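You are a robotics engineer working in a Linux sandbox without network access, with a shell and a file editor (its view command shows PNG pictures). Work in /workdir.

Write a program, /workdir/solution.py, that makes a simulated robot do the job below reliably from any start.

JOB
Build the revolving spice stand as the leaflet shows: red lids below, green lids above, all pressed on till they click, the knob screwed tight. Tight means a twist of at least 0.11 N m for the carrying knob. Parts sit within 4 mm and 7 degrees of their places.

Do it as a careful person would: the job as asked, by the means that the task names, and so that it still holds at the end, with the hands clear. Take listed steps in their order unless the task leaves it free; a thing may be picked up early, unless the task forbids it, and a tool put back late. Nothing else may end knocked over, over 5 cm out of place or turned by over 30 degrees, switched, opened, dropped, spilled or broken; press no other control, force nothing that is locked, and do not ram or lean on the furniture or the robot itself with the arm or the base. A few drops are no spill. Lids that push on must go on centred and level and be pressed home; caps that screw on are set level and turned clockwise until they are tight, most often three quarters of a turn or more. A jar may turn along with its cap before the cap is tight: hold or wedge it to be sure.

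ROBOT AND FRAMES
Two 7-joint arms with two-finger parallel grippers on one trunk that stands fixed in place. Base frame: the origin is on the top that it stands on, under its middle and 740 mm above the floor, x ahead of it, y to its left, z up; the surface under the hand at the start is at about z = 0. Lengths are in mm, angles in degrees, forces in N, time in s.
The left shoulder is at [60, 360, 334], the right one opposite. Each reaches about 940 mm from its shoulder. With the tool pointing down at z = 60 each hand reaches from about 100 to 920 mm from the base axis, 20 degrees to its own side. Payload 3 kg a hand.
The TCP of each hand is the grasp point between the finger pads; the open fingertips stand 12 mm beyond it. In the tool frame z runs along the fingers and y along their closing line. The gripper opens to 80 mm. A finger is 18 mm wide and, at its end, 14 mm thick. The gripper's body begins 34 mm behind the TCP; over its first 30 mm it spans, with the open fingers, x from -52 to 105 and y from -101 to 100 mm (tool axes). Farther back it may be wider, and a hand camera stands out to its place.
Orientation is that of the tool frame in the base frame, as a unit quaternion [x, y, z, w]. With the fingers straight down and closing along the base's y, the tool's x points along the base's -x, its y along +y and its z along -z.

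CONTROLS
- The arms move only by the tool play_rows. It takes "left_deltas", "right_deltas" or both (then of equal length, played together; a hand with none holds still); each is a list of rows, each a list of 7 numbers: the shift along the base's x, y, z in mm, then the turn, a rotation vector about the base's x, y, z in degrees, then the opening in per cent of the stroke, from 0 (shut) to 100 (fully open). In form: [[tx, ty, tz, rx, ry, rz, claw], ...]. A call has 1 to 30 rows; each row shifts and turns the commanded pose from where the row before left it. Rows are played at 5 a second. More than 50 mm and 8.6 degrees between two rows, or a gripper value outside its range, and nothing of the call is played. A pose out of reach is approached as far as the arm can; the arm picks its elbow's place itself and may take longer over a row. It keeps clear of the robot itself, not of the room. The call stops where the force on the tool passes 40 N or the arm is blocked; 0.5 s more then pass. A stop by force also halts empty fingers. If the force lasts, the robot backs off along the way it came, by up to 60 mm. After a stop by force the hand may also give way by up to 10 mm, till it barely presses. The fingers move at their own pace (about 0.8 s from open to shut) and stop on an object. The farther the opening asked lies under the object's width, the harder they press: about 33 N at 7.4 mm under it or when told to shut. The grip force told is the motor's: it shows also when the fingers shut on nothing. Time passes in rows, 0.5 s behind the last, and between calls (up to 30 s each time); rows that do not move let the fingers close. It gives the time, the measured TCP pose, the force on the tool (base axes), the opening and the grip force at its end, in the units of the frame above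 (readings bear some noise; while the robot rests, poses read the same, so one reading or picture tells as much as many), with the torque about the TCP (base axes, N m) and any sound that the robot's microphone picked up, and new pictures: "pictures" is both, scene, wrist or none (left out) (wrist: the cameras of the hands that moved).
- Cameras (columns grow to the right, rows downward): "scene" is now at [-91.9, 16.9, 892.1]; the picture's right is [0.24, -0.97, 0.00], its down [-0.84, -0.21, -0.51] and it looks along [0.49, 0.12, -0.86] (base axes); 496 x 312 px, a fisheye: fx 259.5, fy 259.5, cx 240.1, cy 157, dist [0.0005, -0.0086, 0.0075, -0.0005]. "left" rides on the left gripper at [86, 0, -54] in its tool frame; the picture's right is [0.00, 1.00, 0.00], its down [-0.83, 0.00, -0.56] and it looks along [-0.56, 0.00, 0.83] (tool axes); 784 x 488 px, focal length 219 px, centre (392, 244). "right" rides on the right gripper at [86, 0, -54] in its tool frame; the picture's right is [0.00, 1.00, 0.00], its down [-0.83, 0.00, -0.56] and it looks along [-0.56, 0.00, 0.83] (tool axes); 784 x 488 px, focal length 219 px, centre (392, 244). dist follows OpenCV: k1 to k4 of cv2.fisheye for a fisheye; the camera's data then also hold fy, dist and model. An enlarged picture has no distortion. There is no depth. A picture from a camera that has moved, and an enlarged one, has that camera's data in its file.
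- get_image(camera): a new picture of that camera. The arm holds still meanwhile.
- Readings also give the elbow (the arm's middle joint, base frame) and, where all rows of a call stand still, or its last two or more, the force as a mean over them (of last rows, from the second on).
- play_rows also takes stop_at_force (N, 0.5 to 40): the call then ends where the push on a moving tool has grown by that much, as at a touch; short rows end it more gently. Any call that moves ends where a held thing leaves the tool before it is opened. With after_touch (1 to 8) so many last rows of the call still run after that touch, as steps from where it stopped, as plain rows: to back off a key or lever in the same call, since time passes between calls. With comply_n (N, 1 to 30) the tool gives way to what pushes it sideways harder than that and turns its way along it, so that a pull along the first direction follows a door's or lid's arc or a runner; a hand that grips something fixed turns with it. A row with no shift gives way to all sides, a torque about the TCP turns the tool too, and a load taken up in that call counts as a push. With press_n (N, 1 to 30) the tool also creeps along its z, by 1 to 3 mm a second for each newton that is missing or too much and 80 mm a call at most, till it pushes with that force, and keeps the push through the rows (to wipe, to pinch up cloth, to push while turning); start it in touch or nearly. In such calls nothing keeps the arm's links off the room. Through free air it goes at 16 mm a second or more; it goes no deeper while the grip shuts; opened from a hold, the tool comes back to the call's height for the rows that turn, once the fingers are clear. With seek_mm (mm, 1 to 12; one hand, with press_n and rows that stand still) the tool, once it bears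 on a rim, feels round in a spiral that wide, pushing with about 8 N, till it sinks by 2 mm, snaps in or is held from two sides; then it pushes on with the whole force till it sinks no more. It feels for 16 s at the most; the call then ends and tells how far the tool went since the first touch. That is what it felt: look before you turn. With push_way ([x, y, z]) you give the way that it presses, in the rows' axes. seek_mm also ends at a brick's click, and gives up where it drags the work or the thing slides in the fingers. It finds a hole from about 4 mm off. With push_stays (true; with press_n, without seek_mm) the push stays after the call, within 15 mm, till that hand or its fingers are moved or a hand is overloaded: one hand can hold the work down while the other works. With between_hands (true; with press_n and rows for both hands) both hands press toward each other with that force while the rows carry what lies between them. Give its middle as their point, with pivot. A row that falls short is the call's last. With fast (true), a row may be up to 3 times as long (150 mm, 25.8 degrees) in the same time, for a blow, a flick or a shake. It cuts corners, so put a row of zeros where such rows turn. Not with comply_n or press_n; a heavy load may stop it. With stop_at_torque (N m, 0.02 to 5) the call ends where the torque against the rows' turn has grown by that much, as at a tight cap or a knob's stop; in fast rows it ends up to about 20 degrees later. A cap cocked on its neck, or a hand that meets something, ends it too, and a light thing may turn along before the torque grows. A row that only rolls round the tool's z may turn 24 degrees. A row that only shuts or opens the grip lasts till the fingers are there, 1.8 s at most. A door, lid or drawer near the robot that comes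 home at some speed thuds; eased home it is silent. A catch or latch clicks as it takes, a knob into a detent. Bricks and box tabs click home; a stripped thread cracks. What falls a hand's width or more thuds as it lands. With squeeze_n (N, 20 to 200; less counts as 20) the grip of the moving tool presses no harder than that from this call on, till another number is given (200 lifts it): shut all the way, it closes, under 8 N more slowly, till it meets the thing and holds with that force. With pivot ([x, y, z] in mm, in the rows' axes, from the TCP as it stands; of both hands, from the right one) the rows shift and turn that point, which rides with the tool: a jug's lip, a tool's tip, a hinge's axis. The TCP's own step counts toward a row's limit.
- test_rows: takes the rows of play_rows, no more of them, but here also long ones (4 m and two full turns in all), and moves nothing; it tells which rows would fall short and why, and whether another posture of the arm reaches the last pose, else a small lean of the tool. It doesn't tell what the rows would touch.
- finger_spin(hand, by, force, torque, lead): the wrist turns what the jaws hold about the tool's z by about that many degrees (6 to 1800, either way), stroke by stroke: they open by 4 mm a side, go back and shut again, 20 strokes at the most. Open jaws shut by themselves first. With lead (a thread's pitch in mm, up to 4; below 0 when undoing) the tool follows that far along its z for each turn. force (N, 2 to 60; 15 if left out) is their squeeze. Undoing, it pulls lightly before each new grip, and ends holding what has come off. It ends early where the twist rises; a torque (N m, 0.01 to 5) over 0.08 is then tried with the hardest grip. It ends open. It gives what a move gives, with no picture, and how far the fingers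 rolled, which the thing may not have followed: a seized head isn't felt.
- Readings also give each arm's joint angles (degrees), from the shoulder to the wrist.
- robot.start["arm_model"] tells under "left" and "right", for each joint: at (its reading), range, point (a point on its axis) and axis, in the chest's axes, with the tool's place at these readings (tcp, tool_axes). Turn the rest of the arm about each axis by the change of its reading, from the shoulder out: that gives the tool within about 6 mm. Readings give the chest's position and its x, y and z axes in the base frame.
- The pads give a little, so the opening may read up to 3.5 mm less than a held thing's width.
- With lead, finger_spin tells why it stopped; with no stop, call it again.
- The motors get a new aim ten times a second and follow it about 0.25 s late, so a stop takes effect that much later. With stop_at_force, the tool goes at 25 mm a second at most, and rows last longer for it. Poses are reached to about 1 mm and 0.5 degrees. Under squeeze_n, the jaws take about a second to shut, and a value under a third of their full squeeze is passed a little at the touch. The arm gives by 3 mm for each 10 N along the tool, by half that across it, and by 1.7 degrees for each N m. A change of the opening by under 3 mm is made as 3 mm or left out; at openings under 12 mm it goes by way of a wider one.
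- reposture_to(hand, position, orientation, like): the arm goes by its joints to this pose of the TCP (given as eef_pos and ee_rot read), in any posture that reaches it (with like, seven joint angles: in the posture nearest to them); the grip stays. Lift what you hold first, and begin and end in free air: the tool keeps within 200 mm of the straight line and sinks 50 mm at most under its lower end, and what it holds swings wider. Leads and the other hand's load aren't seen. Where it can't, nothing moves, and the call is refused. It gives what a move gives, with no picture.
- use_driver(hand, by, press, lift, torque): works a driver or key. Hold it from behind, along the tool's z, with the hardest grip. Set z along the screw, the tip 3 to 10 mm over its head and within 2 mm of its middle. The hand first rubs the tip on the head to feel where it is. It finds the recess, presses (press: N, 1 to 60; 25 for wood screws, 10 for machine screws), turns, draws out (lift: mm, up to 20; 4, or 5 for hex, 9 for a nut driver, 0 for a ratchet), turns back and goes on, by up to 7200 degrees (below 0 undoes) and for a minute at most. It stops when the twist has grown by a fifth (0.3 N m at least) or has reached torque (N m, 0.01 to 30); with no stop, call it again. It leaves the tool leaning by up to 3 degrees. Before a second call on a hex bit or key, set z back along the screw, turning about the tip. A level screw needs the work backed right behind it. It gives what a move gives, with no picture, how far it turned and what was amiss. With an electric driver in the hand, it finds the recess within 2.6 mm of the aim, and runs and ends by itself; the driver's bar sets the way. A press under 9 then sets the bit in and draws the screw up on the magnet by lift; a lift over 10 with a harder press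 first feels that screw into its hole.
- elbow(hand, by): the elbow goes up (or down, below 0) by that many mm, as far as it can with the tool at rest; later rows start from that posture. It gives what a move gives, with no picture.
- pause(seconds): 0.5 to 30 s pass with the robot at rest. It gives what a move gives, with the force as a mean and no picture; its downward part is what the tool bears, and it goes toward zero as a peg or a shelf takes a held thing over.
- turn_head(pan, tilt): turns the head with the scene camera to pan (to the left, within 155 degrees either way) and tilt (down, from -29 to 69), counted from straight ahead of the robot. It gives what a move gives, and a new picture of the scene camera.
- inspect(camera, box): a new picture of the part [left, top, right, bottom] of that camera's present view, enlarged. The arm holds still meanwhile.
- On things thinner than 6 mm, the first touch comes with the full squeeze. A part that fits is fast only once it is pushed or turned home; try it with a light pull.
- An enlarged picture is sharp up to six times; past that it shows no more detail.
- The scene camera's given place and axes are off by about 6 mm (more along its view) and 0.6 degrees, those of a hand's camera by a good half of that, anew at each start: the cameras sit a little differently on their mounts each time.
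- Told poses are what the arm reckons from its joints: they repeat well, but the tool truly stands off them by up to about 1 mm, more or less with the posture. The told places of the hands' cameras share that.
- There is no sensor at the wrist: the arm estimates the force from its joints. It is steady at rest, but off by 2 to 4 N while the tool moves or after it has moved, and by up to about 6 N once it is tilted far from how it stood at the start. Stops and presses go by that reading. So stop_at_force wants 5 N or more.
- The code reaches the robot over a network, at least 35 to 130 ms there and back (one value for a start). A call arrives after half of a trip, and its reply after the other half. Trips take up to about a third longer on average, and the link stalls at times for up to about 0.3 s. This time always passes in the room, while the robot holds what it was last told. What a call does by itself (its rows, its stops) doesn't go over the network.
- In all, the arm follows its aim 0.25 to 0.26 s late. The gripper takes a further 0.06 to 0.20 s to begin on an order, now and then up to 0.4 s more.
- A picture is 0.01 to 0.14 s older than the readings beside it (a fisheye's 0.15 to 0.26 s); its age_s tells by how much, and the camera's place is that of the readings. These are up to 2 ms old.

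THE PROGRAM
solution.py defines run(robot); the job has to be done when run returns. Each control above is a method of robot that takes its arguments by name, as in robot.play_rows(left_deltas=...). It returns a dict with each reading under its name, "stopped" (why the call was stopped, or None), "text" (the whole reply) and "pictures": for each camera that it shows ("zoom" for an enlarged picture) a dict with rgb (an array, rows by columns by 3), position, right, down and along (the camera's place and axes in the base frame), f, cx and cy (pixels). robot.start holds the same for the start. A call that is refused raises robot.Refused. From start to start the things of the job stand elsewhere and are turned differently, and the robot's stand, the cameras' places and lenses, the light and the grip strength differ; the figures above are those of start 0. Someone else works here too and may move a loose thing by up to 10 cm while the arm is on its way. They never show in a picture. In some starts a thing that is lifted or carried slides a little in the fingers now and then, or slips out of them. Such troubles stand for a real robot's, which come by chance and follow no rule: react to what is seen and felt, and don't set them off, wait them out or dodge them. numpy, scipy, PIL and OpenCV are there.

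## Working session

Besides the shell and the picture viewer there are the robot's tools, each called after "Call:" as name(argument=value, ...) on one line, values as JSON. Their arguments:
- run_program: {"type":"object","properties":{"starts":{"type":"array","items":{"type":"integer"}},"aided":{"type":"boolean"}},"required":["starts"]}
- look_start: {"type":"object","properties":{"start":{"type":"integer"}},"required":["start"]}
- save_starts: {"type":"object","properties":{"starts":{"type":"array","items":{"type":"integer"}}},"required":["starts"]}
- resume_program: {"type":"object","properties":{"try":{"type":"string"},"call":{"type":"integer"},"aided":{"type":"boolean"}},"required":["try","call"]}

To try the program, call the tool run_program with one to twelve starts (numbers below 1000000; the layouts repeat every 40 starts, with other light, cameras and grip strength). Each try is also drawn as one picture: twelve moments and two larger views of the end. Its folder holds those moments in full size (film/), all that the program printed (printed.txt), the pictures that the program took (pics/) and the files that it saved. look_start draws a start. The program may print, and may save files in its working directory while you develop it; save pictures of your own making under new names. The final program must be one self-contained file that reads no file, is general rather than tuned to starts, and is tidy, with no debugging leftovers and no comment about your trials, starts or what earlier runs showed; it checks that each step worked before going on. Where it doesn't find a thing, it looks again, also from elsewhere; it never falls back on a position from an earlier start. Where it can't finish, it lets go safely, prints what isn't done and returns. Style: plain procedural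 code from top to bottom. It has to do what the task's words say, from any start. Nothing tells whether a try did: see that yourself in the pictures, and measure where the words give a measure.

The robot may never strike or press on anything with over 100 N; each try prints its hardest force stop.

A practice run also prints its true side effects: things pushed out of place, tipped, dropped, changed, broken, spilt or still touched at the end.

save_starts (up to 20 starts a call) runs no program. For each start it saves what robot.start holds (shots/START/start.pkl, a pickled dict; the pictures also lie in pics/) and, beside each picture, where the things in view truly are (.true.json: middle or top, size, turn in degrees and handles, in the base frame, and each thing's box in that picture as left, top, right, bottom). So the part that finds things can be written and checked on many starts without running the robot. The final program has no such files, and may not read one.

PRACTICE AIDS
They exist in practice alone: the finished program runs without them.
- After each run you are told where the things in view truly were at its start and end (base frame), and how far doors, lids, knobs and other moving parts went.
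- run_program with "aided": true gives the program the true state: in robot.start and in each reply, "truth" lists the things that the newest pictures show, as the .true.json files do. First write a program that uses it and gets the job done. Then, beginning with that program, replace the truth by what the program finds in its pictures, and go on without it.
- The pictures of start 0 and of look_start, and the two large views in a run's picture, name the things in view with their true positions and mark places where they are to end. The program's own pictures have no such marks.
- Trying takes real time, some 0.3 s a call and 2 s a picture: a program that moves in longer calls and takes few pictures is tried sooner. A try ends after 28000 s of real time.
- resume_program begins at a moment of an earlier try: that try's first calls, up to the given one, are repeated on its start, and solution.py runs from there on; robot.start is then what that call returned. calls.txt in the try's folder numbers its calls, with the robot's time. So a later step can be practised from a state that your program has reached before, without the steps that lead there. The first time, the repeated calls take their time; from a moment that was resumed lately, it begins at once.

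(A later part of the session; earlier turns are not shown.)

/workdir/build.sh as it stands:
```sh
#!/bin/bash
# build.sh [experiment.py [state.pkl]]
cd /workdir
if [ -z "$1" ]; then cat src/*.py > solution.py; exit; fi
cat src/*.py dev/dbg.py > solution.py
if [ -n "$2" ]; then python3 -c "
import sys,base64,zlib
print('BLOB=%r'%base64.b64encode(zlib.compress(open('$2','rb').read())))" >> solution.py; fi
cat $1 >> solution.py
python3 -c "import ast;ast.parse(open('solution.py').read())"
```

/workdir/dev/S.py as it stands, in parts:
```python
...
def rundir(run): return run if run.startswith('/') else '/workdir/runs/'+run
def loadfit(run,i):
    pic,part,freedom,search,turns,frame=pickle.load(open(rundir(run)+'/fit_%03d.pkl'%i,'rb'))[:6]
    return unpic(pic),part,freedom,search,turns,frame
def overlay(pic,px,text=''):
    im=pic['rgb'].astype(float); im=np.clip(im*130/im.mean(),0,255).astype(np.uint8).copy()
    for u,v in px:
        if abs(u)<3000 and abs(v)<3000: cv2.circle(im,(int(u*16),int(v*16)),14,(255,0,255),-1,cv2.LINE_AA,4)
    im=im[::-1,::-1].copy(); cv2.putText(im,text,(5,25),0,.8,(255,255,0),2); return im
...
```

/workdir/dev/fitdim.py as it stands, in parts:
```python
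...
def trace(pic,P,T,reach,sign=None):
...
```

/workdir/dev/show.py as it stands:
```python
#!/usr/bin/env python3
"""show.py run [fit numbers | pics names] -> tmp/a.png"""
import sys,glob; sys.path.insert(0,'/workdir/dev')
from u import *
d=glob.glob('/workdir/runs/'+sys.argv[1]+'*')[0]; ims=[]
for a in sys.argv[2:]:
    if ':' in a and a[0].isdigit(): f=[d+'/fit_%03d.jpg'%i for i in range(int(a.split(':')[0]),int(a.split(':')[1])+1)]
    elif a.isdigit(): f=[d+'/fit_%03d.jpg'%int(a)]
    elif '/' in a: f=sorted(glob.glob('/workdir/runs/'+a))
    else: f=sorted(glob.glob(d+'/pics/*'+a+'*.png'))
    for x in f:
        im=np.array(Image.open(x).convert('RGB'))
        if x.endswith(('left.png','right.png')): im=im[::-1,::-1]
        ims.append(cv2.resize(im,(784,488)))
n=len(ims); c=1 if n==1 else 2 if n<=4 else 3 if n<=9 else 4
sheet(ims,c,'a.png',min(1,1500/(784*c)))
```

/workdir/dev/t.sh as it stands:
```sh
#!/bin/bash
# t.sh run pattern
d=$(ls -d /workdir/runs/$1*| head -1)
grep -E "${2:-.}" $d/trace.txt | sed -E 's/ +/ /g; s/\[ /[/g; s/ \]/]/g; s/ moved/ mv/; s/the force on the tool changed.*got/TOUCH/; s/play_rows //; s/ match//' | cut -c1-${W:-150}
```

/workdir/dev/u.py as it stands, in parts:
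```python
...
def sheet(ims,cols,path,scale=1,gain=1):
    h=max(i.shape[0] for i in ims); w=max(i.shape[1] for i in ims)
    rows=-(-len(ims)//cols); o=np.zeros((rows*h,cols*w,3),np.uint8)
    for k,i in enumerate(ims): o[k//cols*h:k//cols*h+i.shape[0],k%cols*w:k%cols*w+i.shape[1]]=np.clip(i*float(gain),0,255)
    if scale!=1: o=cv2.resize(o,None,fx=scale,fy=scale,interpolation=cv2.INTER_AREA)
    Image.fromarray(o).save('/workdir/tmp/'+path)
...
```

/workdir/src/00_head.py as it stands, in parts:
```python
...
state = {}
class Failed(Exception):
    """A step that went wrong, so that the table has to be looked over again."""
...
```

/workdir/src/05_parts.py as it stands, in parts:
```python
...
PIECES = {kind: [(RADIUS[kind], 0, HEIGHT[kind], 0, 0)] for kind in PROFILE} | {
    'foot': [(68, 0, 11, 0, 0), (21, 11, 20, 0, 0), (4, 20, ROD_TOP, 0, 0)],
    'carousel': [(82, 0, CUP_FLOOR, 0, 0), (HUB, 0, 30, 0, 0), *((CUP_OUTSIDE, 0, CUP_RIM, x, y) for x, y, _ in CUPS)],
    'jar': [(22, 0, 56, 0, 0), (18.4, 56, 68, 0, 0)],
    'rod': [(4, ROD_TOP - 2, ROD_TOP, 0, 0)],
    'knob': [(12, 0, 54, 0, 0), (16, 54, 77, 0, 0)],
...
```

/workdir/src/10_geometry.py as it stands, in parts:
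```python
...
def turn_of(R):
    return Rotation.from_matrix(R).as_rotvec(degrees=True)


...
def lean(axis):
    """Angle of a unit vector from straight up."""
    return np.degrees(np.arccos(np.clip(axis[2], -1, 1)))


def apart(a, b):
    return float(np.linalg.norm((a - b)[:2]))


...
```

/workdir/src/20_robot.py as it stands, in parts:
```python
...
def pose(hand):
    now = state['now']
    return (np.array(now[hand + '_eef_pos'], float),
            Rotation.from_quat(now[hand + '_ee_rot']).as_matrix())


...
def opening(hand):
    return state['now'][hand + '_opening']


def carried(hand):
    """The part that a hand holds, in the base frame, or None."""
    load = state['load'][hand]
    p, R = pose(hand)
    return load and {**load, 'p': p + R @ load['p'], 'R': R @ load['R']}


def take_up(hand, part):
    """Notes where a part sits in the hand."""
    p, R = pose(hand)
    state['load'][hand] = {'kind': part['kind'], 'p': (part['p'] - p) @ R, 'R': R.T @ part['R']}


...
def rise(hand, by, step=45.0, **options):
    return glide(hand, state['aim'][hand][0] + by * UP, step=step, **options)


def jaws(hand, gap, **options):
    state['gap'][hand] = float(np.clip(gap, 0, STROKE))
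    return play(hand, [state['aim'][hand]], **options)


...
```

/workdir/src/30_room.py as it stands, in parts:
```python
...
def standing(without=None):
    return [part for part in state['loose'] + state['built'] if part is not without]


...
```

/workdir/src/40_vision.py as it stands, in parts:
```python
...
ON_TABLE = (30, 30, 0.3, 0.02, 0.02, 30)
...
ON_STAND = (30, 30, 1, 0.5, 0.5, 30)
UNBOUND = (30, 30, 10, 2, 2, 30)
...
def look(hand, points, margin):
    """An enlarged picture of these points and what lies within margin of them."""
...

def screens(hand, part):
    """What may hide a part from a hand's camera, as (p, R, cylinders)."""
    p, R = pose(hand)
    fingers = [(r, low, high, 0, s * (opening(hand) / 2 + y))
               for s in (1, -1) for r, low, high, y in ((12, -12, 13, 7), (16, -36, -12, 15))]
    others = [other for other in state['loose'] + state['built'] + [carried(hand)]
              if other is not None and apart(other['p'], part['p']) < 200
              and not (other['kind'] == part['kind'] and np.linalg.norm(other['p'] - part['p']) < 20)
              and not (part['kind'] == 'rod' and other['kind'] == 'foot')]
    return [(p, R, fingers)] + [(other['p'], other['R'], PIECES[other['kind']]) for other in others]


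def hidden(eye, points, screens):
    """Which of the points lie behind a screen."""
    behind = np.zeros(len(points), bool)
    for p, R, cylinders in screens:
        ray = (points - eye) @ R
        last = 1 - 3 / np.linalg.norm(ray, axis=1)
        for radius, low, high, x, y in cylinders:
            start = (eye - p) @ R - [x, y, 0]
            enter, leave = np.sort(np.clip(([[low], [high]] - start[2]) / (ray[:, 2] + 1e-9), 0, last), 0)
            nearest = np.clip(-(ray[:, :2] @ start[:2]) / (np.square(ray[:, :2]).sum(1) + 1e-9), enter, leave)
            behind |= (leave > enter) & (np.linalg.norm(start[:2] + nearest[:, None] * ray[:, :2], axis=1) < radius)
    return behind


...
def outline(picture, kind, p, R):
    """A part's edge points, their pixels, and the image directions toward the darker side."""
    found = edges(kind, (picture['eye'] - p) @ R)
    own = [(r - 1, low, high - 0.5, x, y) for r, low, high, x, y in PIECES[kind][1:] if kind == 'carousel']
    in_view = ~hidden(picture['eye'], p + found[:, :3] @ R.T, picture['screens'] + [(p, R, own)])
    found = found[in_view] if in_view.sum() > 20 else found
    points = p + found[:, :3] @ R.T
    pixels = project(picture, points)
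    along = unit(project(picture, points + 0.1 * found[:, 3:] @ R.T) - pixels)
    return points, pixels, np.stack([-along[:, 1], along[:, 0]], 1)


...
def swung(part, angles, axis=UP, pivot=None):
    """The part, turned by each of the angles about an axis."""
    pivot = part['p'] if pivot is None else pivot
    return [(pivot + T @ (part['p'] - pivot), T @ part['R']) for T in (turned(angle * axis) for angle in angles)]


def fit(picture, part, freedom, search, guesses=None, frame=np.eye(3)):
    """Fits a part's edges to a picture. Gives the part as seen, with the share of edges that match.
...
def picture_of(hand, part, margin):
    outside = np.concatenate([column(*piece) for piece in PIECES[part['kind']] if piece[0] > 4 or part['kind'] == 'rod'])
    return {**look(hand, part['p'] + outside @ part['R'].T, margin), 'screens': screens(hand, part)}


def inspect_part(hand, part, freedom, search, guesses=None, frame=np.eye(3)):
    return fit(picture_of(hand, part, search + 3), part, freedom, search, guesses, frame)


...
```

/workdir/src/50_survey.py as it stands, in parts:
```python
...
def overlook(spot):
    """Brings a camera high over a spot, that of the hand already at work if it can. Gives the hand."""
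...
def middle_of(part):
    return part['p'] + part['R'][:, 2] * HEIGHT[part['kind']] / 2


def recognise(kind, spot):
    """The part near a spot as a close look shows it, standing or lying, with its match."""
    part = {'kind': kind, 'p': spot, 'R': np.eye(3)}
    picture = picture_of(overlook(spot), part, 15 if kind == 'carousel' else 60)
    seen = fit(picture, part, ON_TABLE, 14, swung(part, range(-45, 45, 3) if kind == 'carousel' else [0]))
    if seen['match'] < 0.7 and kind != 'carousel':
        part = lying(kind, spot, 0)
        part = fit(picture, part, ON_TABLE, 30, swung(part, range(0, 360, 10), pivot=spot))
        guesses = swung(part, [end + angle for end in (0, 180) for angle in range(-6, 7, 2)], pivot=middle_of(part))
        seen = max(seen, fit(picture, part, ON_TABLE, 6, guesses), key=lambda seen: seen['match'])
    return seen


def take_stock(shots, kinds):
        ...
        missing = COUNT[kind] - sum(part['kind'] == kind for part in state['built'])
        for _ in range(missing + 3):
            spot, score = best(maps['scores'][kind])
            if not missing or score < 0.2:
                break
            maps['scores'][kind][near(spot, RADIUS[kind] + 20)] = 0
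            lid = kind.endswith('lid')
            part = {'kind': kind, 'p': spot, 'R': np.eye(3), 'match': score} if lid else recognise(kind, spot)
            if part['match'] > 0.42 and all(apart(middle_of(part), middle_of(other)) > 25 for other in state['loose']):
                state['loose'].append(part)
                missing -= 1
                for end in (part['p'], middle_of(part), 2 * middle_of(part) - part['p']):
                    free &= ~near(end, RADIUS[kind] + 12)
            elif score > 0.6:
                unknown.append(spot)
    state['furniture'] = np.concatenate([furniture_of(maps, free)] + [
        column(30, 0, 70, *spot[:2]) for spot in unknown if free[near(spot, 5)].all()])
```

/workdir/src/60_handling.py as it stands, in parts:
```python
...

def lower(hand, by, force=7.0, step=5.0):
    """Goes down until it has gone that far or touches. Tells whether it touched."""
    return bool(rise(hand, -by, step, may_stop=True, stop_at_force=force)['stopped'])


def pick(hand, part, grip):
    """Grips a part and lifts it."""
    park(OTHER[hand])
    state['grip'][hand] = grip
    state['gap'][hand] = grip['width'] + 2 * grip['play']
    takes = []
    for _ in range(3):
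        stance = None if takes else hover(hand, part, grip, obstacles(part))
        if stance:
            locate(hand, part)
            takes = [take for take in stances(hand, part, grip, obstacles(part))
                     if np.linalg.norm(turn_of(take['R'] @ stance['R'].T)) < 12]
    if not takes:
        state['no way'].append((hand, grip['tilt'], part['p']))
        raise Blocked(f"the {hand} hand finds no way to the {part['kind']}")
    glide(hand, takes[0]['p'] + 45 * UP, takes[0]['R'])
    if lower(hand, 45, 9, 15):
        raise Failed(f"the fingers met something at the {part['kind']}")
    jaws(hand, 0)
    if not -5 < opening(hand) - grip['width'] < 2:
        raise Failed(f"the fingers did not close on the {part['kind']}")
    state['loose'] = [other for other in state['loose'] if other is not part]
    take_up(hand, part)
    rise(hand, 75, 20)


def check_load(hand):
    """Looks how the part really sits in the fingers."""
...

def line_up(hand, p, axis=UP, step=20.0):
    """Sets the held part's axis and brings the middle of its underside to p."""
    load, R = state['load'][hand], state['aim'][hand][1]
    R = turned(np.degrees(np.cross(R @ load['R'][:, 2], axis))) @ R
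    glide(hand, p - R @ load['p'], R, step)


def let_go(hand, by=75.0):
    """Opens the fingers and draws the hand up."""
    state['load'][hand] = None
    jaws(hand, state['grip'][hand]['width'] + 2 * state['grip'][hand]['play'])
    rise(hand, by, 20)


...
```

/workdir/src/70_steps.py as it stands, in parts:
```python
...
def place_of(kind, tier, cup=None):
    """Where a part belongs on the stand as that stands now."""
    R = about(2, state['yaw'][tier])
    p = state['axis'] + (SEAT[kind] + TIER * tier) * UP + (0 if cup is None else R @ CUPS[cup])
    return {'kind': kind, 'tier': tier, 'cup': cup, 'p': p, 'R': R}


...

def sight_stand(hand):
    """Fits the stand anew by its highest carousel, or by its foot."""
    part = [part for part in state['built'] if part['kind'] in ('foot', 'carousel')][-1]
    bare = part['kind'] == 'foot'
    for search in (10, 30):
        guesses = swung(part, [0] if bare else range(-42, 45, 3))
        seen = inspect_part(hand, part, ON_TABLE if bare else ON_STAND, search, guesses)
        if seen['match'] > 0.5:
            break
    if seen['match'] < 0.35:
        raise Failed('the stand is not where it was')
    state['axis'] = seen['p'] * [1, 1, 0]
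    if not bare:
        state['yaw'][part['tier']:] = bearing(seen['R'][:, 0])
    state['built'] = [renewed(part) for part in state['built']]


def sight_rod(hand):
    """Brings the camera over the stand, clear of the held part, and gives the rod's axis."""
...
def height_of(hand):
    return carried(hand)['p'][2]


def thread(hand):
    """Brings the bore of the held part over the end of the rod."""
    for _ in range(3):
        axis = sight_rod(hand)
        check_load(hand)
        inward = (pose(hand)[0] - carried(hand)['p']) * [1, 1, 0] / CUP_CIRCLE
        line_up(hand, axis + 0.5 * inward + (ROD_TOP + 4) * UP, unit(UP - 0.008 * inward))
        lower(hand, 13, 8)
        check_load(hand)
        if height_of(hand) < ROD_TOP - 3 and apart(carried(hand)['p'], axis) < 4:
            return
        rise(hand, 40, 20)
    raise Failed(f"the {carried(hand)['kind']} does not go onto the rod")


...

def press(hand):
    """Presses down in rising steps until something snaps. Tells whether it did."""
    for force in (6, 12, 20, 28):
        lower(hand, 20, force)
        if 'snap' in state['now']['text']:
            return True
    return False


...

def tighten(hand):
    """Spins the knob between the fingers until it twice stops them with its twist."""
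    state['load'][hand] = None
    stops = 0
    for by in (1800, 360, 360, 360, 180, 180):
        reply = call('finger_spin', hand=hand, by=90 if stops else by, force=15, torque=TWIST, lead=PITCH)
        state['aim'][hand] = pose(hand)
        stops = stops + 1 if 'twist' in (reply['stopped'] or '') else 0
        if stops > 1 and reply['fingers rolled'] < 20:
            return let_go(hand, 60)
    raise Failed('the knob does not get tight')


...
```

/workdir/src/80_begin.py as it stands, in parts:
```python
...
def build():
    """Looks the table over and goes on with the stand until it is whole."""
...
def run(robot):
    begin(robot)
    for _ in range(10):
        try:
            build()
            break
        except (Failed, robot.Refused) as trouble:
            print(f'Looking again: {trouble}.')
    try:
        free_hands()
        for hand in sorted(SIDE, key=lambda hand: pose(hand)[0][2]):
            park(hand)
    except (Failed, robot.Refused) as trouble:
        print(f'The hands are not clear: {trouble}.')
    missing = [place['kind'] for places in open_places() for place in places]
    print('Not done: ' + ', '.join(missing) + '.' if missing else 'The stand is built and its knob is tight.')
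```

View /workdir/tmp/a.png

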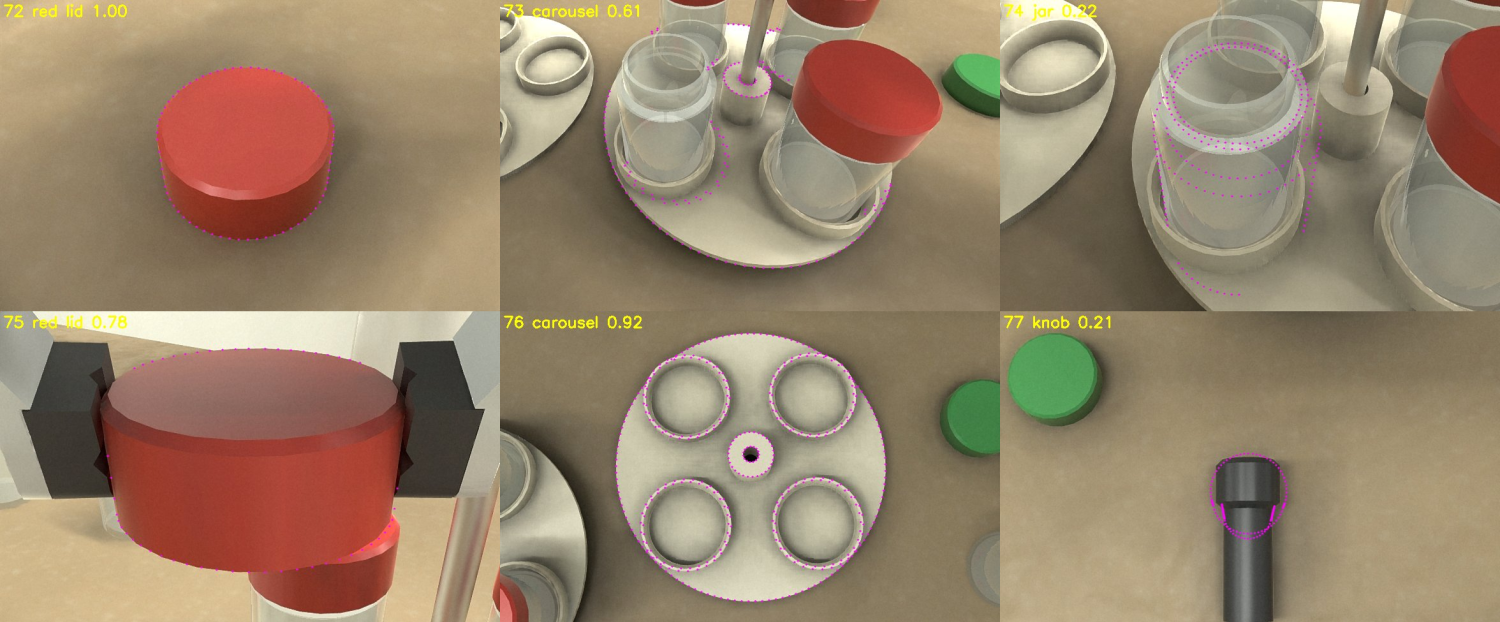

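```bash
cd /workdir && W=200 dev/t.sh 029_start13 'carousel|BUILT|survey' | head -60
```

```text
[45 t=45] fit 1 carousel 0.70 p [506.98 -419.73 0.73] mv [-0.02 0.27 0.73] turn [0. 0. -44.23]
[49 t=50] fit 2 carousel 0.70 p [459.28 -19.04 0.75] mv [0.28 -4.04 0.75] turn [0. 0. -41.76]
[49 t=50] survey 10 walls [825. -801. 532.] axis [447. -243.] n 3 car 506 -419 0.70; car 459 -19 0.70
[52 t=52] fit 3 carousel 0.85 p [455.5 -17.39 2.44] mv [-3.78 1.64 1.69] turn [-0.21 -0.14 -0.1]
[55 t=54] fit 4 carousel 0.81 p [462.59 -16.34 2.18] mv [3.31 2.7 1.44] turn [0.11 -0.28 -0.15]
[59 t=58] fit 5 carousel 0.82 p [462.66 -11.04 2.4] mv [3.38 8. 1.65] turn [0.39 0.05 -0.09]
[63 t=62] fit 6 carousel 0.90 p [456.51 -8.02 2.31] mv [-2.77 11.02 1.57] turn [0.2 0.3 -0.1]
[70 t=74] fit 7 carousel 0.84 p [456.2 -12.54 -4.47] mv [-3.08 6.5 -5.21] turn [-0.31 0.29 0.41]
[74 t=79] fit 8 carousel 0.84 p [456.71 -12.85 -4.8] mv [-2.57 6.19 -5.55] turn [0.06 0.42 0.42]
[77 t=81] fit 9 carousel 0.90 p [457.04 -13.68 -3.81] mv [-2.24 5.35 -4.55] turn [0.33 0.04 0.47]
[81 t=85] fit 10 carousel 0.91 p [456.05 -14.21 -3.88] mv [-3.23 4.82 -4.63] turn [0.12 -0.27 0.4]
[85 t=94] fit 11 carousel 0.84 p [504.15 -413.26 0.16] mv [0.15 0.74 0.16] turn [-0. -0. -43.82]
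[88 t=97] fit 12 carousel 0.96 p [456.16 -13.5 0.1] mv [0.16 -1.5 0.1] turn [-0. -0. -41.38]
[126 t=143] survey 10 walls [819. -801. 532.] axis [444. -240.] n 21 car 504 -413 0.84; car 456 -13 0.96; kno 199 -199L 0.59; spa 145 -138 0.96; jar 695 -447 0.86; jar 441 -563 0.82; jar 321 -568 0.85
[126 t=143] PICK carousel right [456.16 -13.5 0.1] tilt 0 cpu 8
[129 t=147] fit 25 carousel 0.82 p [458.25 -13.17 0.1] mv [2.1 0.33 0.] turn [0.01 -0. 0.02]
[143 t=163] fit 28 carousel 0.69 p [442.96 -240.77 193.55] mv [0.06 0.79 -0.05] turn [0.12 -0.11 -0.47]
[145 t=165] LOWER carousel by 13 (8,) rel [0.7 -0.04 154.25] False lag 0.2
[146 t=165] fit 29 carousel 0.73 p [444.52 -238.91 154.16] mv [-0.1 -0.16 0.08] turn [-0.03 -0.03 -0.01]
[147 t=171] LOWER carousel by 135 (9,) rel [0.72 -0.59 19.75] False lag 0.8
[150 t=175] fit 30 carousel 0.89 p [443.91 -239.46 20.24] mv [-0.02 -0.44 0.24] turn [0.02 0.13 0.05]
[150 t=175] BUILT carousel 0 None
[162 t=193] fit 32 carousel 0.90 p [444.22 -239.37 19.77] mv [0.29 -0.35 -0.23] turn [0.13 -0.04 0.06]
[168 t=201] BUILT jar 0 0
[182 t=225] fit 36 carousel 0.89 p [442.06 -239.69 20.12] mv [-2.16 -0.31 0.12] turn [-0.01 0.16 -0.05]
[188 t=232] BUILT jar 0 1
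[200 t=251] fit 40 carousel 0.89 p [442.71 -239.67 20.09] mv [0.65 0.01 0.09] turn [-0.09 0.03 0.42]
[206 t=259] BUILT jar 0 2
[221 t=287] fit 44 carousel 0.89 p [444.4 -239.42 19.91] mv [1.7 0.25 -0.09] turn [0.15 0.02 0.39]
[227 t=295] BUILT jar 0 3
[239 t=312] fit 48 carousel 0.92 p [444.38 -239.59 19.68] mv [-0.02 -0.17 -0.32] turn [0.11 -0.07 -0.23]
[247 t=318] BUILT red lid 0 0
[261 t=341] fit 53 carousel 0.83 p [442.1 -240.19 20.12] mv [-2.28 -0.6 0.12] turn [-0. 0.14 -0.78]
[269 t=348] BUILT red lid 0 1
[284 t=376] fit 58 carousel 0.89 p [444.59 -239.02 19.7] mv [2.49 1.17 -0.3] turn [-0.12 -0.02 0.98]
[292 t=382] BUILT red lid 0 2
[345 t=449] fit 63 carousel 0.93 p [504.81 -413.66 0.18] mv [-2.19 0.34 0.18] turn [0. -0. -43.77]
[367 t=474] survey 10 walls [819. -801. 544.] axis [444.59 -239.02] n 21 car 504 -413 0.93; kno 201 -198L 0.48; spa 146 -138 0.93; jar 321 -568 0.85; jar 441 -563 0.82; jar 304 -465 0.86; jar 389 277 
[382 t=504] fit 73 carousel 0.61 p [442.93 -239.33 20.53] mv [-1.66 -0.31 0.53] turn [-0.06 0.15 11.51]
[435 t=560] fit 76 carousel 0.92 p [505.07 -413.45 0.26] mv [-1.93 0.55 0.26] turn [0. -0. -43.77]
[457 t=585] survey 10 walls [822. -801. 520.] axis [442.93 -239.33] n 21 car 505 -413 0.92; kno 200 -198L 0.59; spa 146 -138 0.91; jar 441 -563 0.82; jar 321 -568 0.86; jar 305 -465 0.81; jar 389 277 
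[464 t=599] fit 85 carousel 0.77 p [441.99 -239.66 20.01] mv [-0.93 -0.33 0.01] turn [-0.12 0. -9.94]
[477 t=618] fit 88 carousel 0.82 p [442.18 -239.37 20.31] mv [0.19 0.29 0.31] turn [-0.16 0.02 0.02]
[530 t=675] fit 91 carousel 0.93 p [505.05 -413.77 0.18] mv [1.05 0.23 0.18] turn [0. -0. -43.77]
[552 t=700] survey 10 walls [822. -801. 532.] axis [442.18 -239.37] n 20 car 505 -413 0.93; kno 201 -199L 0.62; spa 146 -138 0.91; jar 441 -563 0.84; jar 321 -568 0.87; jar 305 -465 0.82; jar 389 277 
[556 t=705] fit 100 carousel 0.83 p [443.9 -239.07 19.78] mv [1.71 0.3 -0.22] turn [0.01 -0.11 -0.85]
[603 t=756] fit 102 carousel 0.93 p [504.86 -413.71 0.22] mv [-2.14 0.29 0.22] turn [0. -0. -43.75]
[625 t=781] survey 10 walls [819. -801. 547.] axis [443.9 -239.07] n 20 car 504 -413 0.93; kno 200 -198L 0.51; spa 146 -138 0.91; jar 321 -568 0.87; jar 442 -563 0.82; jar 305 -465 0.82; jar 389 277 0
[668 t=825] fit 111 carousel 0.93 p [504.99 -413.64 0.13] mv [0.99 0.36 0.13] turn [0. -0. -43.75]
[690 t=851] survey 10 walls [819. -801. 520.] axis [443.9 -239.07] n 20 car 504 -413 0.93; kno 201 -198L 0.47; spa 146 -138 0.92; jar 442 -563 0.83; jar 321 -568 0.85; jar 304 -465 0.81; jar 389 277 0
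[733 t=894] fit 120 carousel 0.92 p [504.95 -413.76 0.19] mv [0.95 0.24 0.19] turn [0. -0. -43.75]
[755 t=921] survey 10 walls [822. -801. 532.] axis [443.9 -239.07] n 20 car 504 -413 0.92; kno 201 -198L 0.59; spa 146 -138 0.91; jar 441 -562 0.82; jar 321 -568 0.86; jar 305 -465 0.82; jar 389 277 0
[799 t=968] fit 129 carousel 0.93 p [505.12 -413.57 0.19] mv [-1.88 0.43 0.19] turn [0. -0. -43.76]
[821 t=994] survey 10 walls [822. -801. 544.] axis [443.9 -239.07] n 20 car 505 -413 0.93; kno 200 -198L 0.50; spa 146 -137 0.91; jar 321 -568 0.84; jar 441 -563 0.84; jar 305 -465 0.83; jar 389 277 0
[865 t=1040] fit 138 carousel 0.92 p [504.83 -413.59 0.22] mv [-2.17 0.41 0.22] turn [0. -0. -43.76]
[887 t=1066] survey 10 walls [819. -801. 520.] axis [443.9 -239.07] n 20 car 504 -413 0.92; kno 200 -198L 0.58; spa 146 -138 0.92; jar 441 -563 0.82; jar 321 -568 0.86; jar 305 -465 0.85; jar 389 277 
[931 t=1111] fit 147 carousel 0.92 p [504.97 -413.59 0.17] mv [0.97 0.41 0.17] turn [0. -0. -43.75]
[953 t=1138] survey 10 walls [822. -801. 532.] axis [443.9 -239.07] n 20 car 504 -413 0.92; kno 201 -198L 0.44; spa 146 -138 0.92; jar 441 -563 0.81; jar 321 -568 0.87; jar 305 -465 0.82; jar 389 277 
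```

```bash
cd /workdir && python3 dev/show.py 029_start13 87 90 101 62
```

```text
(no output)
```

View /workdir/tmp/a.png

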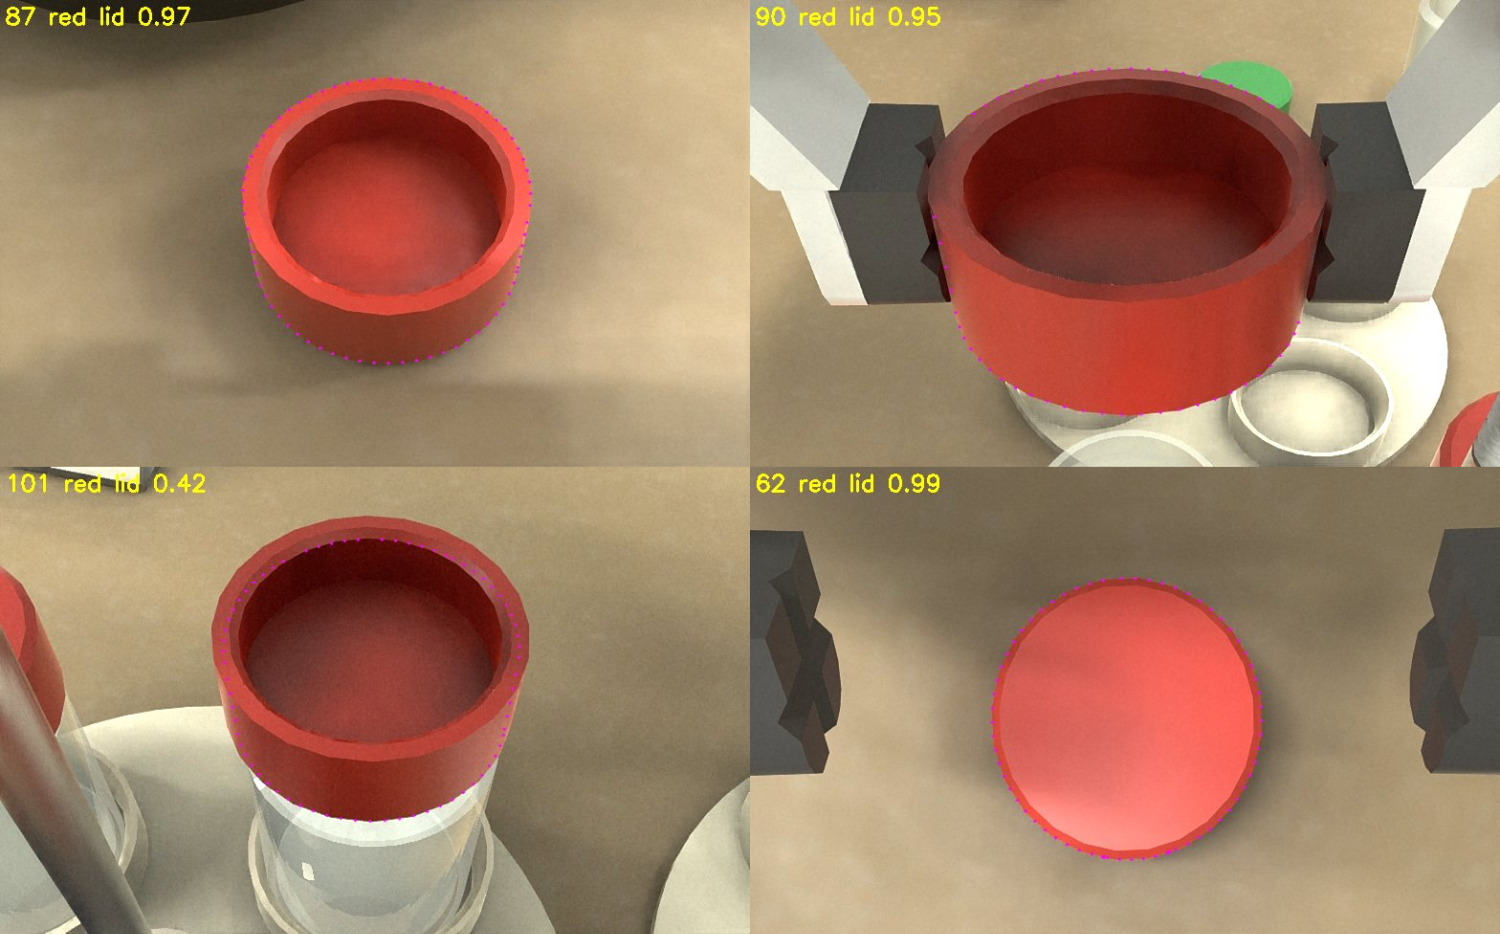

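```bash
cd /workdir && cp -r src src_bak3 && python3 - <<'E'
import re
p='src/40_vision.py'; s=open(p).read()
old=s[s.index('def screens(hand, part):'):s.index('def hidden(')]
new='''def rides_on(other, part):
    return part['kind'] == 'carousel' and other.get('cup') is not None and other['tier'] == part.get('tier')


def screens(hand, part):
    """What may hide a part from a hand's camera, as (p, R, cylinders)."""
    p, R = pose(hand)
    fingers = [(r, low, high, 0, s * (opening(hand) / 2 + y))
               for s in (1, -1) for r, low, high, y in ((12, -12, 13, 7), (16, -36, -12, 15))]
    others = [other for other in standing() + [carried(hand)]
              if other is not None and apart(other['p'], part['p']) < 200 and not rides_on(other, part)
              and not (other['kind'] == part['kind'] and np.linalg.norm(other['p'] - part['p']) < 20)
              and not (part['kind'] == 'rod' and other['kind'] == 'foot')]
    return [(p, R, fingers)] + [(other['p'], other['R'], PIECES[other['kind']]) for other in others]


def own_screens(part):
    """The cylinders that turn with a carousel and hide some of it: hub, cups, jars and lids."""
    own = [(r - 1, low, high - 0.5, x, y) for r, low, high, x, y in PIECES['carousel'][1:]]
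    for other in state['built']:
        if rides_on(other, part):
            x, y, z = (other['p'] - part['p']) @ part['R']
            own += [(r, z + low, z + high, x, y) for r, low, high, _, _ in PIECES[other['kind']]]
    return own if part['kind'] == 'carousel' else []


'''
s=s.replace(old,new)
s=s.replace('''    own = [(r - 1, low, high - 0.5, x, y) for r, low, high, x, y in PIECES[kind][1:] if kind == 'carousel']
    in_view = ~hidden(picture['eye'], p + found[:, :3] @ R.T, picture['screens'] + [(p, R, own)])''','''    in_view = ~hidden(picture['eye'], p + found[:, :3] @ R.T, picture['screens'] + [(p, R, picture['own'])])''')
s=s.replace('''    return {**look(hand, part['p'] + outside @ part['R'].T, margin), 'screens': screens(hand, part)}''','''    picture = look(hand, part['p'] + outside @ part['R'].T, margin)
    return {**picture, 'screens': screens(hand, part), 'own': own_screens(part)}''')
open(p,'w').write(s)
E
cat > dev/f6.py <<'E'
import sys; sys.path.insert(0,'/workdir/dev')
from S import *
ims=[]
for run,ids in (('029_start13',(48,53,58,73,85,88,100)),('029_start5',None)):
    if ids is None:
        ids=[int(l.split('fit ')[1].split()[0]) for l in open(rundir(run)+'/trace.txt') if ' fit ' in l and 'carousel' in l and (' 20.' in l or '19.' in l.split('moved')[0][-12:] or '120.' in l)]
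    for i in ids:
        pic,part,fr,se,tu,frame=loadfit(run,i)
        if tu is None or part['p'][2]<15: continue
        own=[(r - 1, low, high - 0.5, x, y) for r, low, high, x, y in PIECES['carousel'][1:]]
        pic['own']=own; a=fit(pic,part,fr,se,tu,frame)
        keep=[]; own=list(own)
        for p,R,cyl in pic['screens']:
            x,y,z=(p-part['p'])@part['R']
            if 50<np.hypot(x,y)<58 and 0<z<70 and len(cyl)<3 and cyl[0][0]>20: own+=[(r,z+lo,z+hi,x,y) for r,lo,hi,_,_ in cyl]
            else: keep.append((p,R,cyl))
        pic['screens']=keep; pic['own']=own
        b=fit(pic,part,fr,se,tu,frame)
        print(run,i,len(own),'old %.2f %.1f'%(a['match'],turn_of(a['R']@part['R'].T)[2]),'new %.2f %.1f'%(b['match'],turn_of(b['R']@part['R'].T)[2]),b['p']-a['p'])
        if i in(73,85): ims.append(overlay(pic,outline(pic,'carousel',b['p'],b['R'])[1],str(i)))
sheet([cv2.resize(i,(784,488)) for i in ims],2,'a.png',1)
E
python3 dev/f6.py
```

```text
029_start13 48 13 old 0.92 -0.2 new 0.92 -0.2 [ 0. -0.  0.]
029_start13 53 14 old 0.83 -0.8 new 0.86 -0.8 [-0.01  0.   -0.01]
029_start13 58 15 old 0.89 1.0 new 0.90 1.0 [ 0.01  0.01 -0.02]
029_start13 73 16 old 0.61 11.5 new 0.82 1.3 [-0.02 -0.01 -0.  ]
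029_start13 85 16 old 0.77 -9.9 new 0.84 -9.9 [-0.    0.   -0.02]
029_start13 88 16 old 0.82 0.0 new 0.82 0.0 [ 0. -0.  0.]
029_start13 100 16 old 0.83 -0.8 new 0.84 -0.8 [ 0.    0.   -0.01]
029_start5 30 5 old 0.88 3.0 new 0.88 3.0 [0. 0. 0.]
029_start5 32 5 old 0.87 3.0 new 0.87 3.0 [0. 0. 0.]
029_start5 36 7 old 0.88 0.1 new 0.88 0.1 [ 0. -0. -0.]
029_start5 40 9 old 0.82 0.1 new 0.83 0.1 [ 0. -0.  0.]
029_start5 44 11 old 0.90 0.1 new 0.90 0.1 [0. 0. 0.]
029_start5 48 13 old 0.94 0.2 new 0.94 0.2 [-0. -0.  0.]
029_start5 53 14 old 0.84 -2.3 new 0.84 -2.3 [ 0.   -0.01 -0.04]
029_start5 58 15 old 0.87 0.4 new 0.86 0.4 [-0.   -0.    0.01]
029_start5 65 16 old 0.76 0.7 new 0.78 0.7 [ 0.01 -0.01  0.01]
029_start5 70 17 old 0.81 1.5 new 0.82 1.5 [-0.01  0.    0.05]
029_start5 76 17 old 0.71 -0.0 new 0.71 -0.1 [ 0.    0.   -0.03]
029_start5 80 5 old 0.87 0.0 new 0.87 0.0 [0. 0. 0.]
029_start5 82 5 old 0.90 0.1 new 0.90 0.1 [0. 0. 0.]
029_start5 86 7 old 0.91 -0.2 new 0.90 -0.2 [-0.01 -0.    0.01]
029_start5 92 9 old 0.89 0.6 new 0.90 0.6 [-0.  0. -0.]
029_start5 98 11 old 0.89 0.9 new 0.90 0.9 [ 0. -0.  0.]
029_start5 102 13 old 0.81 0.2 new 0.81 0.2 [0. 0. 0.]
029_start5 107 14 old 0.92 -0.8 new 0.93 -0.8 [-0.  0.  0.]
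029_start5 112 15 old 0.80 0.8 new 0.81 0.8 [-0.    0.01 -0.  ]
029_start5 119 16 old 0.80 0.7 new 0.82 0.7 [ 0.01 -0.    0.01]
029_start5 126 17 old 0.84 0.5 new 0.83 0.5 [ 0.01  0.02 -0.01]
```

```bash
cd /workdir && python3 - <<'E'
p='src/50_survey.py'; s=open(p).read()
s=s.replace('''    picture = picture_of(overlook(spot), part, 15 if kind == 'carousel' else 60)
    seen = fit(picture, part, ON_TABLE, 14, swung(part, range(-45, 45, 3) if kind == 'carousel' else [0]))
    if seen['match'] < 0.7 and kind != 'carousel':
''','''    hand = overlook(spot)
    picture = picture_of(hand, part, 15 if kind == 'carousel' else 60)
    if kind == 'carousel':
        return fit(picture, part, ON_TABLE if hand in state['calibrated'] else UNBOUND, 14, swung(part, range(-45, 45, 3)))
    seen = fit(picture, part, ON_TABLE, 14)
    if seen['match'] < 0.7:
''')
s=s.replace("if part['match'] > 0.42 and","if part['match'] > 0.35 and")
open(p,'w').write(s)

p='src/60_handling.py'; s=open(p).read()
s=s.replace('''def lower(hand, by''','''def check_still(hand, part):
    """Makes sure that a part has stayed where the hand is going."""
    seen = inspect_part(hand, part, ON_TABLE, 6)
    if seen['match'] < 0.25 or apart(middle_of(seen), middle_of(part)) > 3:
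        raise Failed(f"the {part['kind']} has moved")


def lower(hand, by''')
s=s.replace('''    if lower(hand, 45, 9, 15):
        raise Failed(f"the fingers met something at the {part['kind']}")
''','''    check_still(hand, part)
    if lower(hand, 45, 9, 15):
        raise Failed(f"the fingers met something at the {part['kind']}")
    check_still(hand, part)
''')
s=s.replace('''def line_up(''','''def check_grip(hand):
    """Makes sure that the part has not slid too far in the fingers to be fitted."""
    check_load(hand)
    load, grip = state['load'][hand], state['grip'][hand]
    shift = np.linalg.norm(load['p'] + load['R'][:, 2] * grip['p'][2] + [*grip['p'][:2], 0] @ grip['R'])
    tipped = lean(grip['R'] @ load['R'][:, 2])
    if tipped > (3 if load['kind'] == 'knob' else 8) or shift > 9:
        raise Failed(f"the {load['kind']} has slid in the fingers")


def line_up(''')
open(p,'w').write(s)

p='src/70_steps.py'; s=open(p).read()
s=s.replace('''        axis = sight_rod(hand)
        check_load(hand)''','''        axis = sight_rod(hand)
        check_grip(hand)''')
s=s.replace('''        sight_stand(hand)
        check_load(hand)
        seat''','''        sight_stand(hand)
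        check_grip(hand)
        seat''')
old=s[s.index('def press(hand):'):s.index('def tighten(')]
new='''def press(hand, seat):
    """Presses a lid down in rising steps while it is near its seat. Tells whether it snapped."""
    for force in (6, 12, 20, 27, 33):
        lower(hand, height_of(hand) - seat + 8, force)
        if 'snap' in state['now']['text']:
            return True
        if height_of(hand) > seat + 5:
            break
    return False


def press_lid(hand, goal):
    for _ in range(3):
        sight_stand(hand)
        jar = place_of('jar', goal['tier'], goal['cup'])
        seen = inspect_part(hand, jar, ON_STAND, 4)
        jar = seen if seen['match'] > 0.35 else jar
        check_grip(hand)
        line_up(hand, jar['p'] + 73 * jar['R'][:, 2], jar['R'][:, 2])
        if press(hand, goal['p'][2]):
            return let_go(hand, 60)
        rise(hand, goal['p'][2] + 60 - height_of(hand), 20)
    raise Failed(f"the {goal['kind']} did not click")


'''
s=s.replace(old,new)
s=s.replace('''            jaws(hand, 0)
            press(hand)
''','''            jaws(hand, 0)
            take_up(hand, seen)
            press(hand, goal['p'][2])
''')
open(p,'w').write(s)

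p='src/80_begin.py'; s=open(p).read()
s=s.replace('''    for _ in range(10):
        try:
            build()
            break
        except (Failed, robot.Refused) as trouble:
            print(f'Looking again: {trouble}.')
''','''    setbacks = []
    while setbacks.count(len(state['built'])) < 6:
        try:
            build()
            break
        except (Failed, robot.Refused) as trouble:
            print(f'Looking again: {trouble}.')
            setbacks.append(len(state['built']))
''')
open(p,'w').write(s)
E
for r in 028_start1 028_start5 029_start5 029_start13; do W=120 dev/t.sh $r 'LOWER (red|green) lid by 20 \(6' | cut -c1-90; done; W=200 dev/t.sh 029_start5 'fit [0-9]+ (knob|spacer)'
```

```text
[207 t=288] LOWER red lid by 20 (6,) rel [51.89 -12.32 83.39] True lag 0.0
[230 t=320] LOWER red lid by 20 (6,) rel [12.46 51.72 83.29] True lag 0.0
[253 t=354] LOWER red lid by 20 (6,) rel [-51.19 10.54 83.87] True lag 0.0
[276 t=389] LOWER red lid by 20 (6,) rel [-10.93 -53.14 83.01] True lag 0.0
[200 t=267] LOWER red lid by 20 (6,) rel [45.92 27.31 82.29] True lag 0.0
[222 t=298] LOWER red lid by 20 (6,) rel [-27.02 45.2 83.23] True lag 0.0
[245 t=333] LOWER red lid by 20 (6,) rel [-46.38 -26.2 82.22] True lag 0.0
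[267 t=355] LOWER red lid by 20 (6,) rel [27.3 -46.2 83.27] True lag 0.0
[241 t=320] LOWER red lid by 20 (6,) rel [29.22 -45.32 82.67] True lag 0.0
[263 t=350] LOWER red lid by 20 (6,) rel [46.45 27.16 82.86] True lag 0.0
[285 t=382] LOWER red lid by 20 (6,) rel [-27.64 45.77 83.03] True lag 0.0
[359 t=446] LOWER red lid by 20 (6,) rel [-44.47 -29.09 83.1] True lag 0.0
[546 t=728] LOWER green lid by 20 (6,) rel [44.46 32.17 181.75] True lag 0.0
[568 t=760] LOWER green lid by 20 (6,) rel [-30.24 44.15 182.06] True lag 0.0
[588 t=786] LOWER green lid by 20 (6,) rel [-43.28 -30.1 181.87] True lag 0.0
[627 t=851] LOWER green lid by 20 (6,) rel [31.84 -43.98 181.8] True lag 0.0
[243 t=315] LOWER red lid by 20 (6,) rel [27.47 46.85 82.5] True lag 0.0
[265 t=344] LOWER red lid by 20 (6,) rel [-45.23 26.23 82.92] True lag 0.0
[288 t=379] LOWER red lid by 20 (6,) rel [-25.07 -46.8 82.39] True lag 0.0
[386 t=507] LOWER red lid by 20 (6,) rel [51.64 -16.61 91.58] True lag 0.0
[481 t=621] LOWER red lid by 20 (6,) rel [48.03 -25.18 92.65] True lag 0.0
[86 t=97] fit 13 knob 0.09 p [376.93 -299.11 -0.] mv [-1.07 9.89 -0.] turn [-0. 0. -0.02]
[86 t=97] fit 14 knob 0.42 p [324.03 -300.85 11.55] mv [-15.47 8.15 -0.19] turn [0. 0. -8.21]
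[86 t=97] fit 15 knob 0.57 p [323.93 -303.09 11.37] mv [-0.1 -2.24 -0.18] turn [0. 0. 1.94]
[90 t=102] fit 16 spacer 0.96 p [204.61 -166.98 0.21] mv [0.61 -1.98 0.21] turn [0. 0.01 0.01]
[366 t=451] fit 69 spacer 0.97 p [204.7 -166.81 0.4] mv [0.08 0.17 0.19] turn [0. 0. 0.05]
[379 t=462] fit 72 spacer 0.72 p [334.51 -131.73 192.5] mv [0.5 0.19 -0.3] turn [-0.22 -0.36 -0.02]
[382 t=464] fit 73 spacer 0.60 p [333.82 -131.11 154.02] mv [0.34 -0.23 0.39] turn [0.02 0. 0.]
[386 t=472] fit 74 spacer 0.91 p [333.41 -131.35 50.72] mv [-0.87 0.55 0.72] turn [-0.14 0.12 -0.3]
[638 t=869] fit 123 knob 0.73 p [323.27 -301.22 11.43] mv [-0.66 1.87 0.05] turn [0. 0. 0.54]
[647 t=885] fit 124 knob 0.92 p [412.51 50.48 75.81] mv [-0.54 -1.22 -0.06] turn [0.07 -0.61 -0.57]
[658 t=904] fit 125 knob 0.58 p [415.56 50.06 -0.3] mv [1.56 -0.94 -0.3] turn [-0. -0. 0.09]
[672 t=919] fit 128 knob 0.71 p [334.53 -132.44 192.66] mv [0.01 0.02 0.44] turn [-0.04 -0.18 -0.]
[675 t=922] fit 129 knob 0.77 p [334.04 -132.36 157.73] mv [-0.27 0.25 0.03] turn [0.06 -0.08 -0.]
[684 t=1112] fit 130 knob 0.62 p [334.49 -132.37 150.21] mv [1.01 -0.73 0.21] turn [-0.55 -0.75 -0.17]
```

```bash
cd /workdir && python3 - <<'E'
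p='src/60_handling.py'; s=open(p).read()
old=s[s.index("    shift = np.linalg.norm(load['p'] + load"):s.index("        raise Failed(f\"the {load['kind']} has slid")]
s=s.replace(old,'''    aside = abs(np.linalg.norm((load['p'] @ load['R'])[:2]) - grip['p'][0])
    tipped = lean(grip['R'] @ load['R'][:, 2])
    if max(2 * aside, tipped) > (3 if load['kind'] == 'knob' else 10):
''')
open(p,'w').write(s)
p='src/70_steps.py'; s=open(p).read()
s=s.replace("seat + 8, force","seat + 14, force")
open(p,'w').write(s)
E
./build.sh dev/none.py
```

```text
(no output)
```

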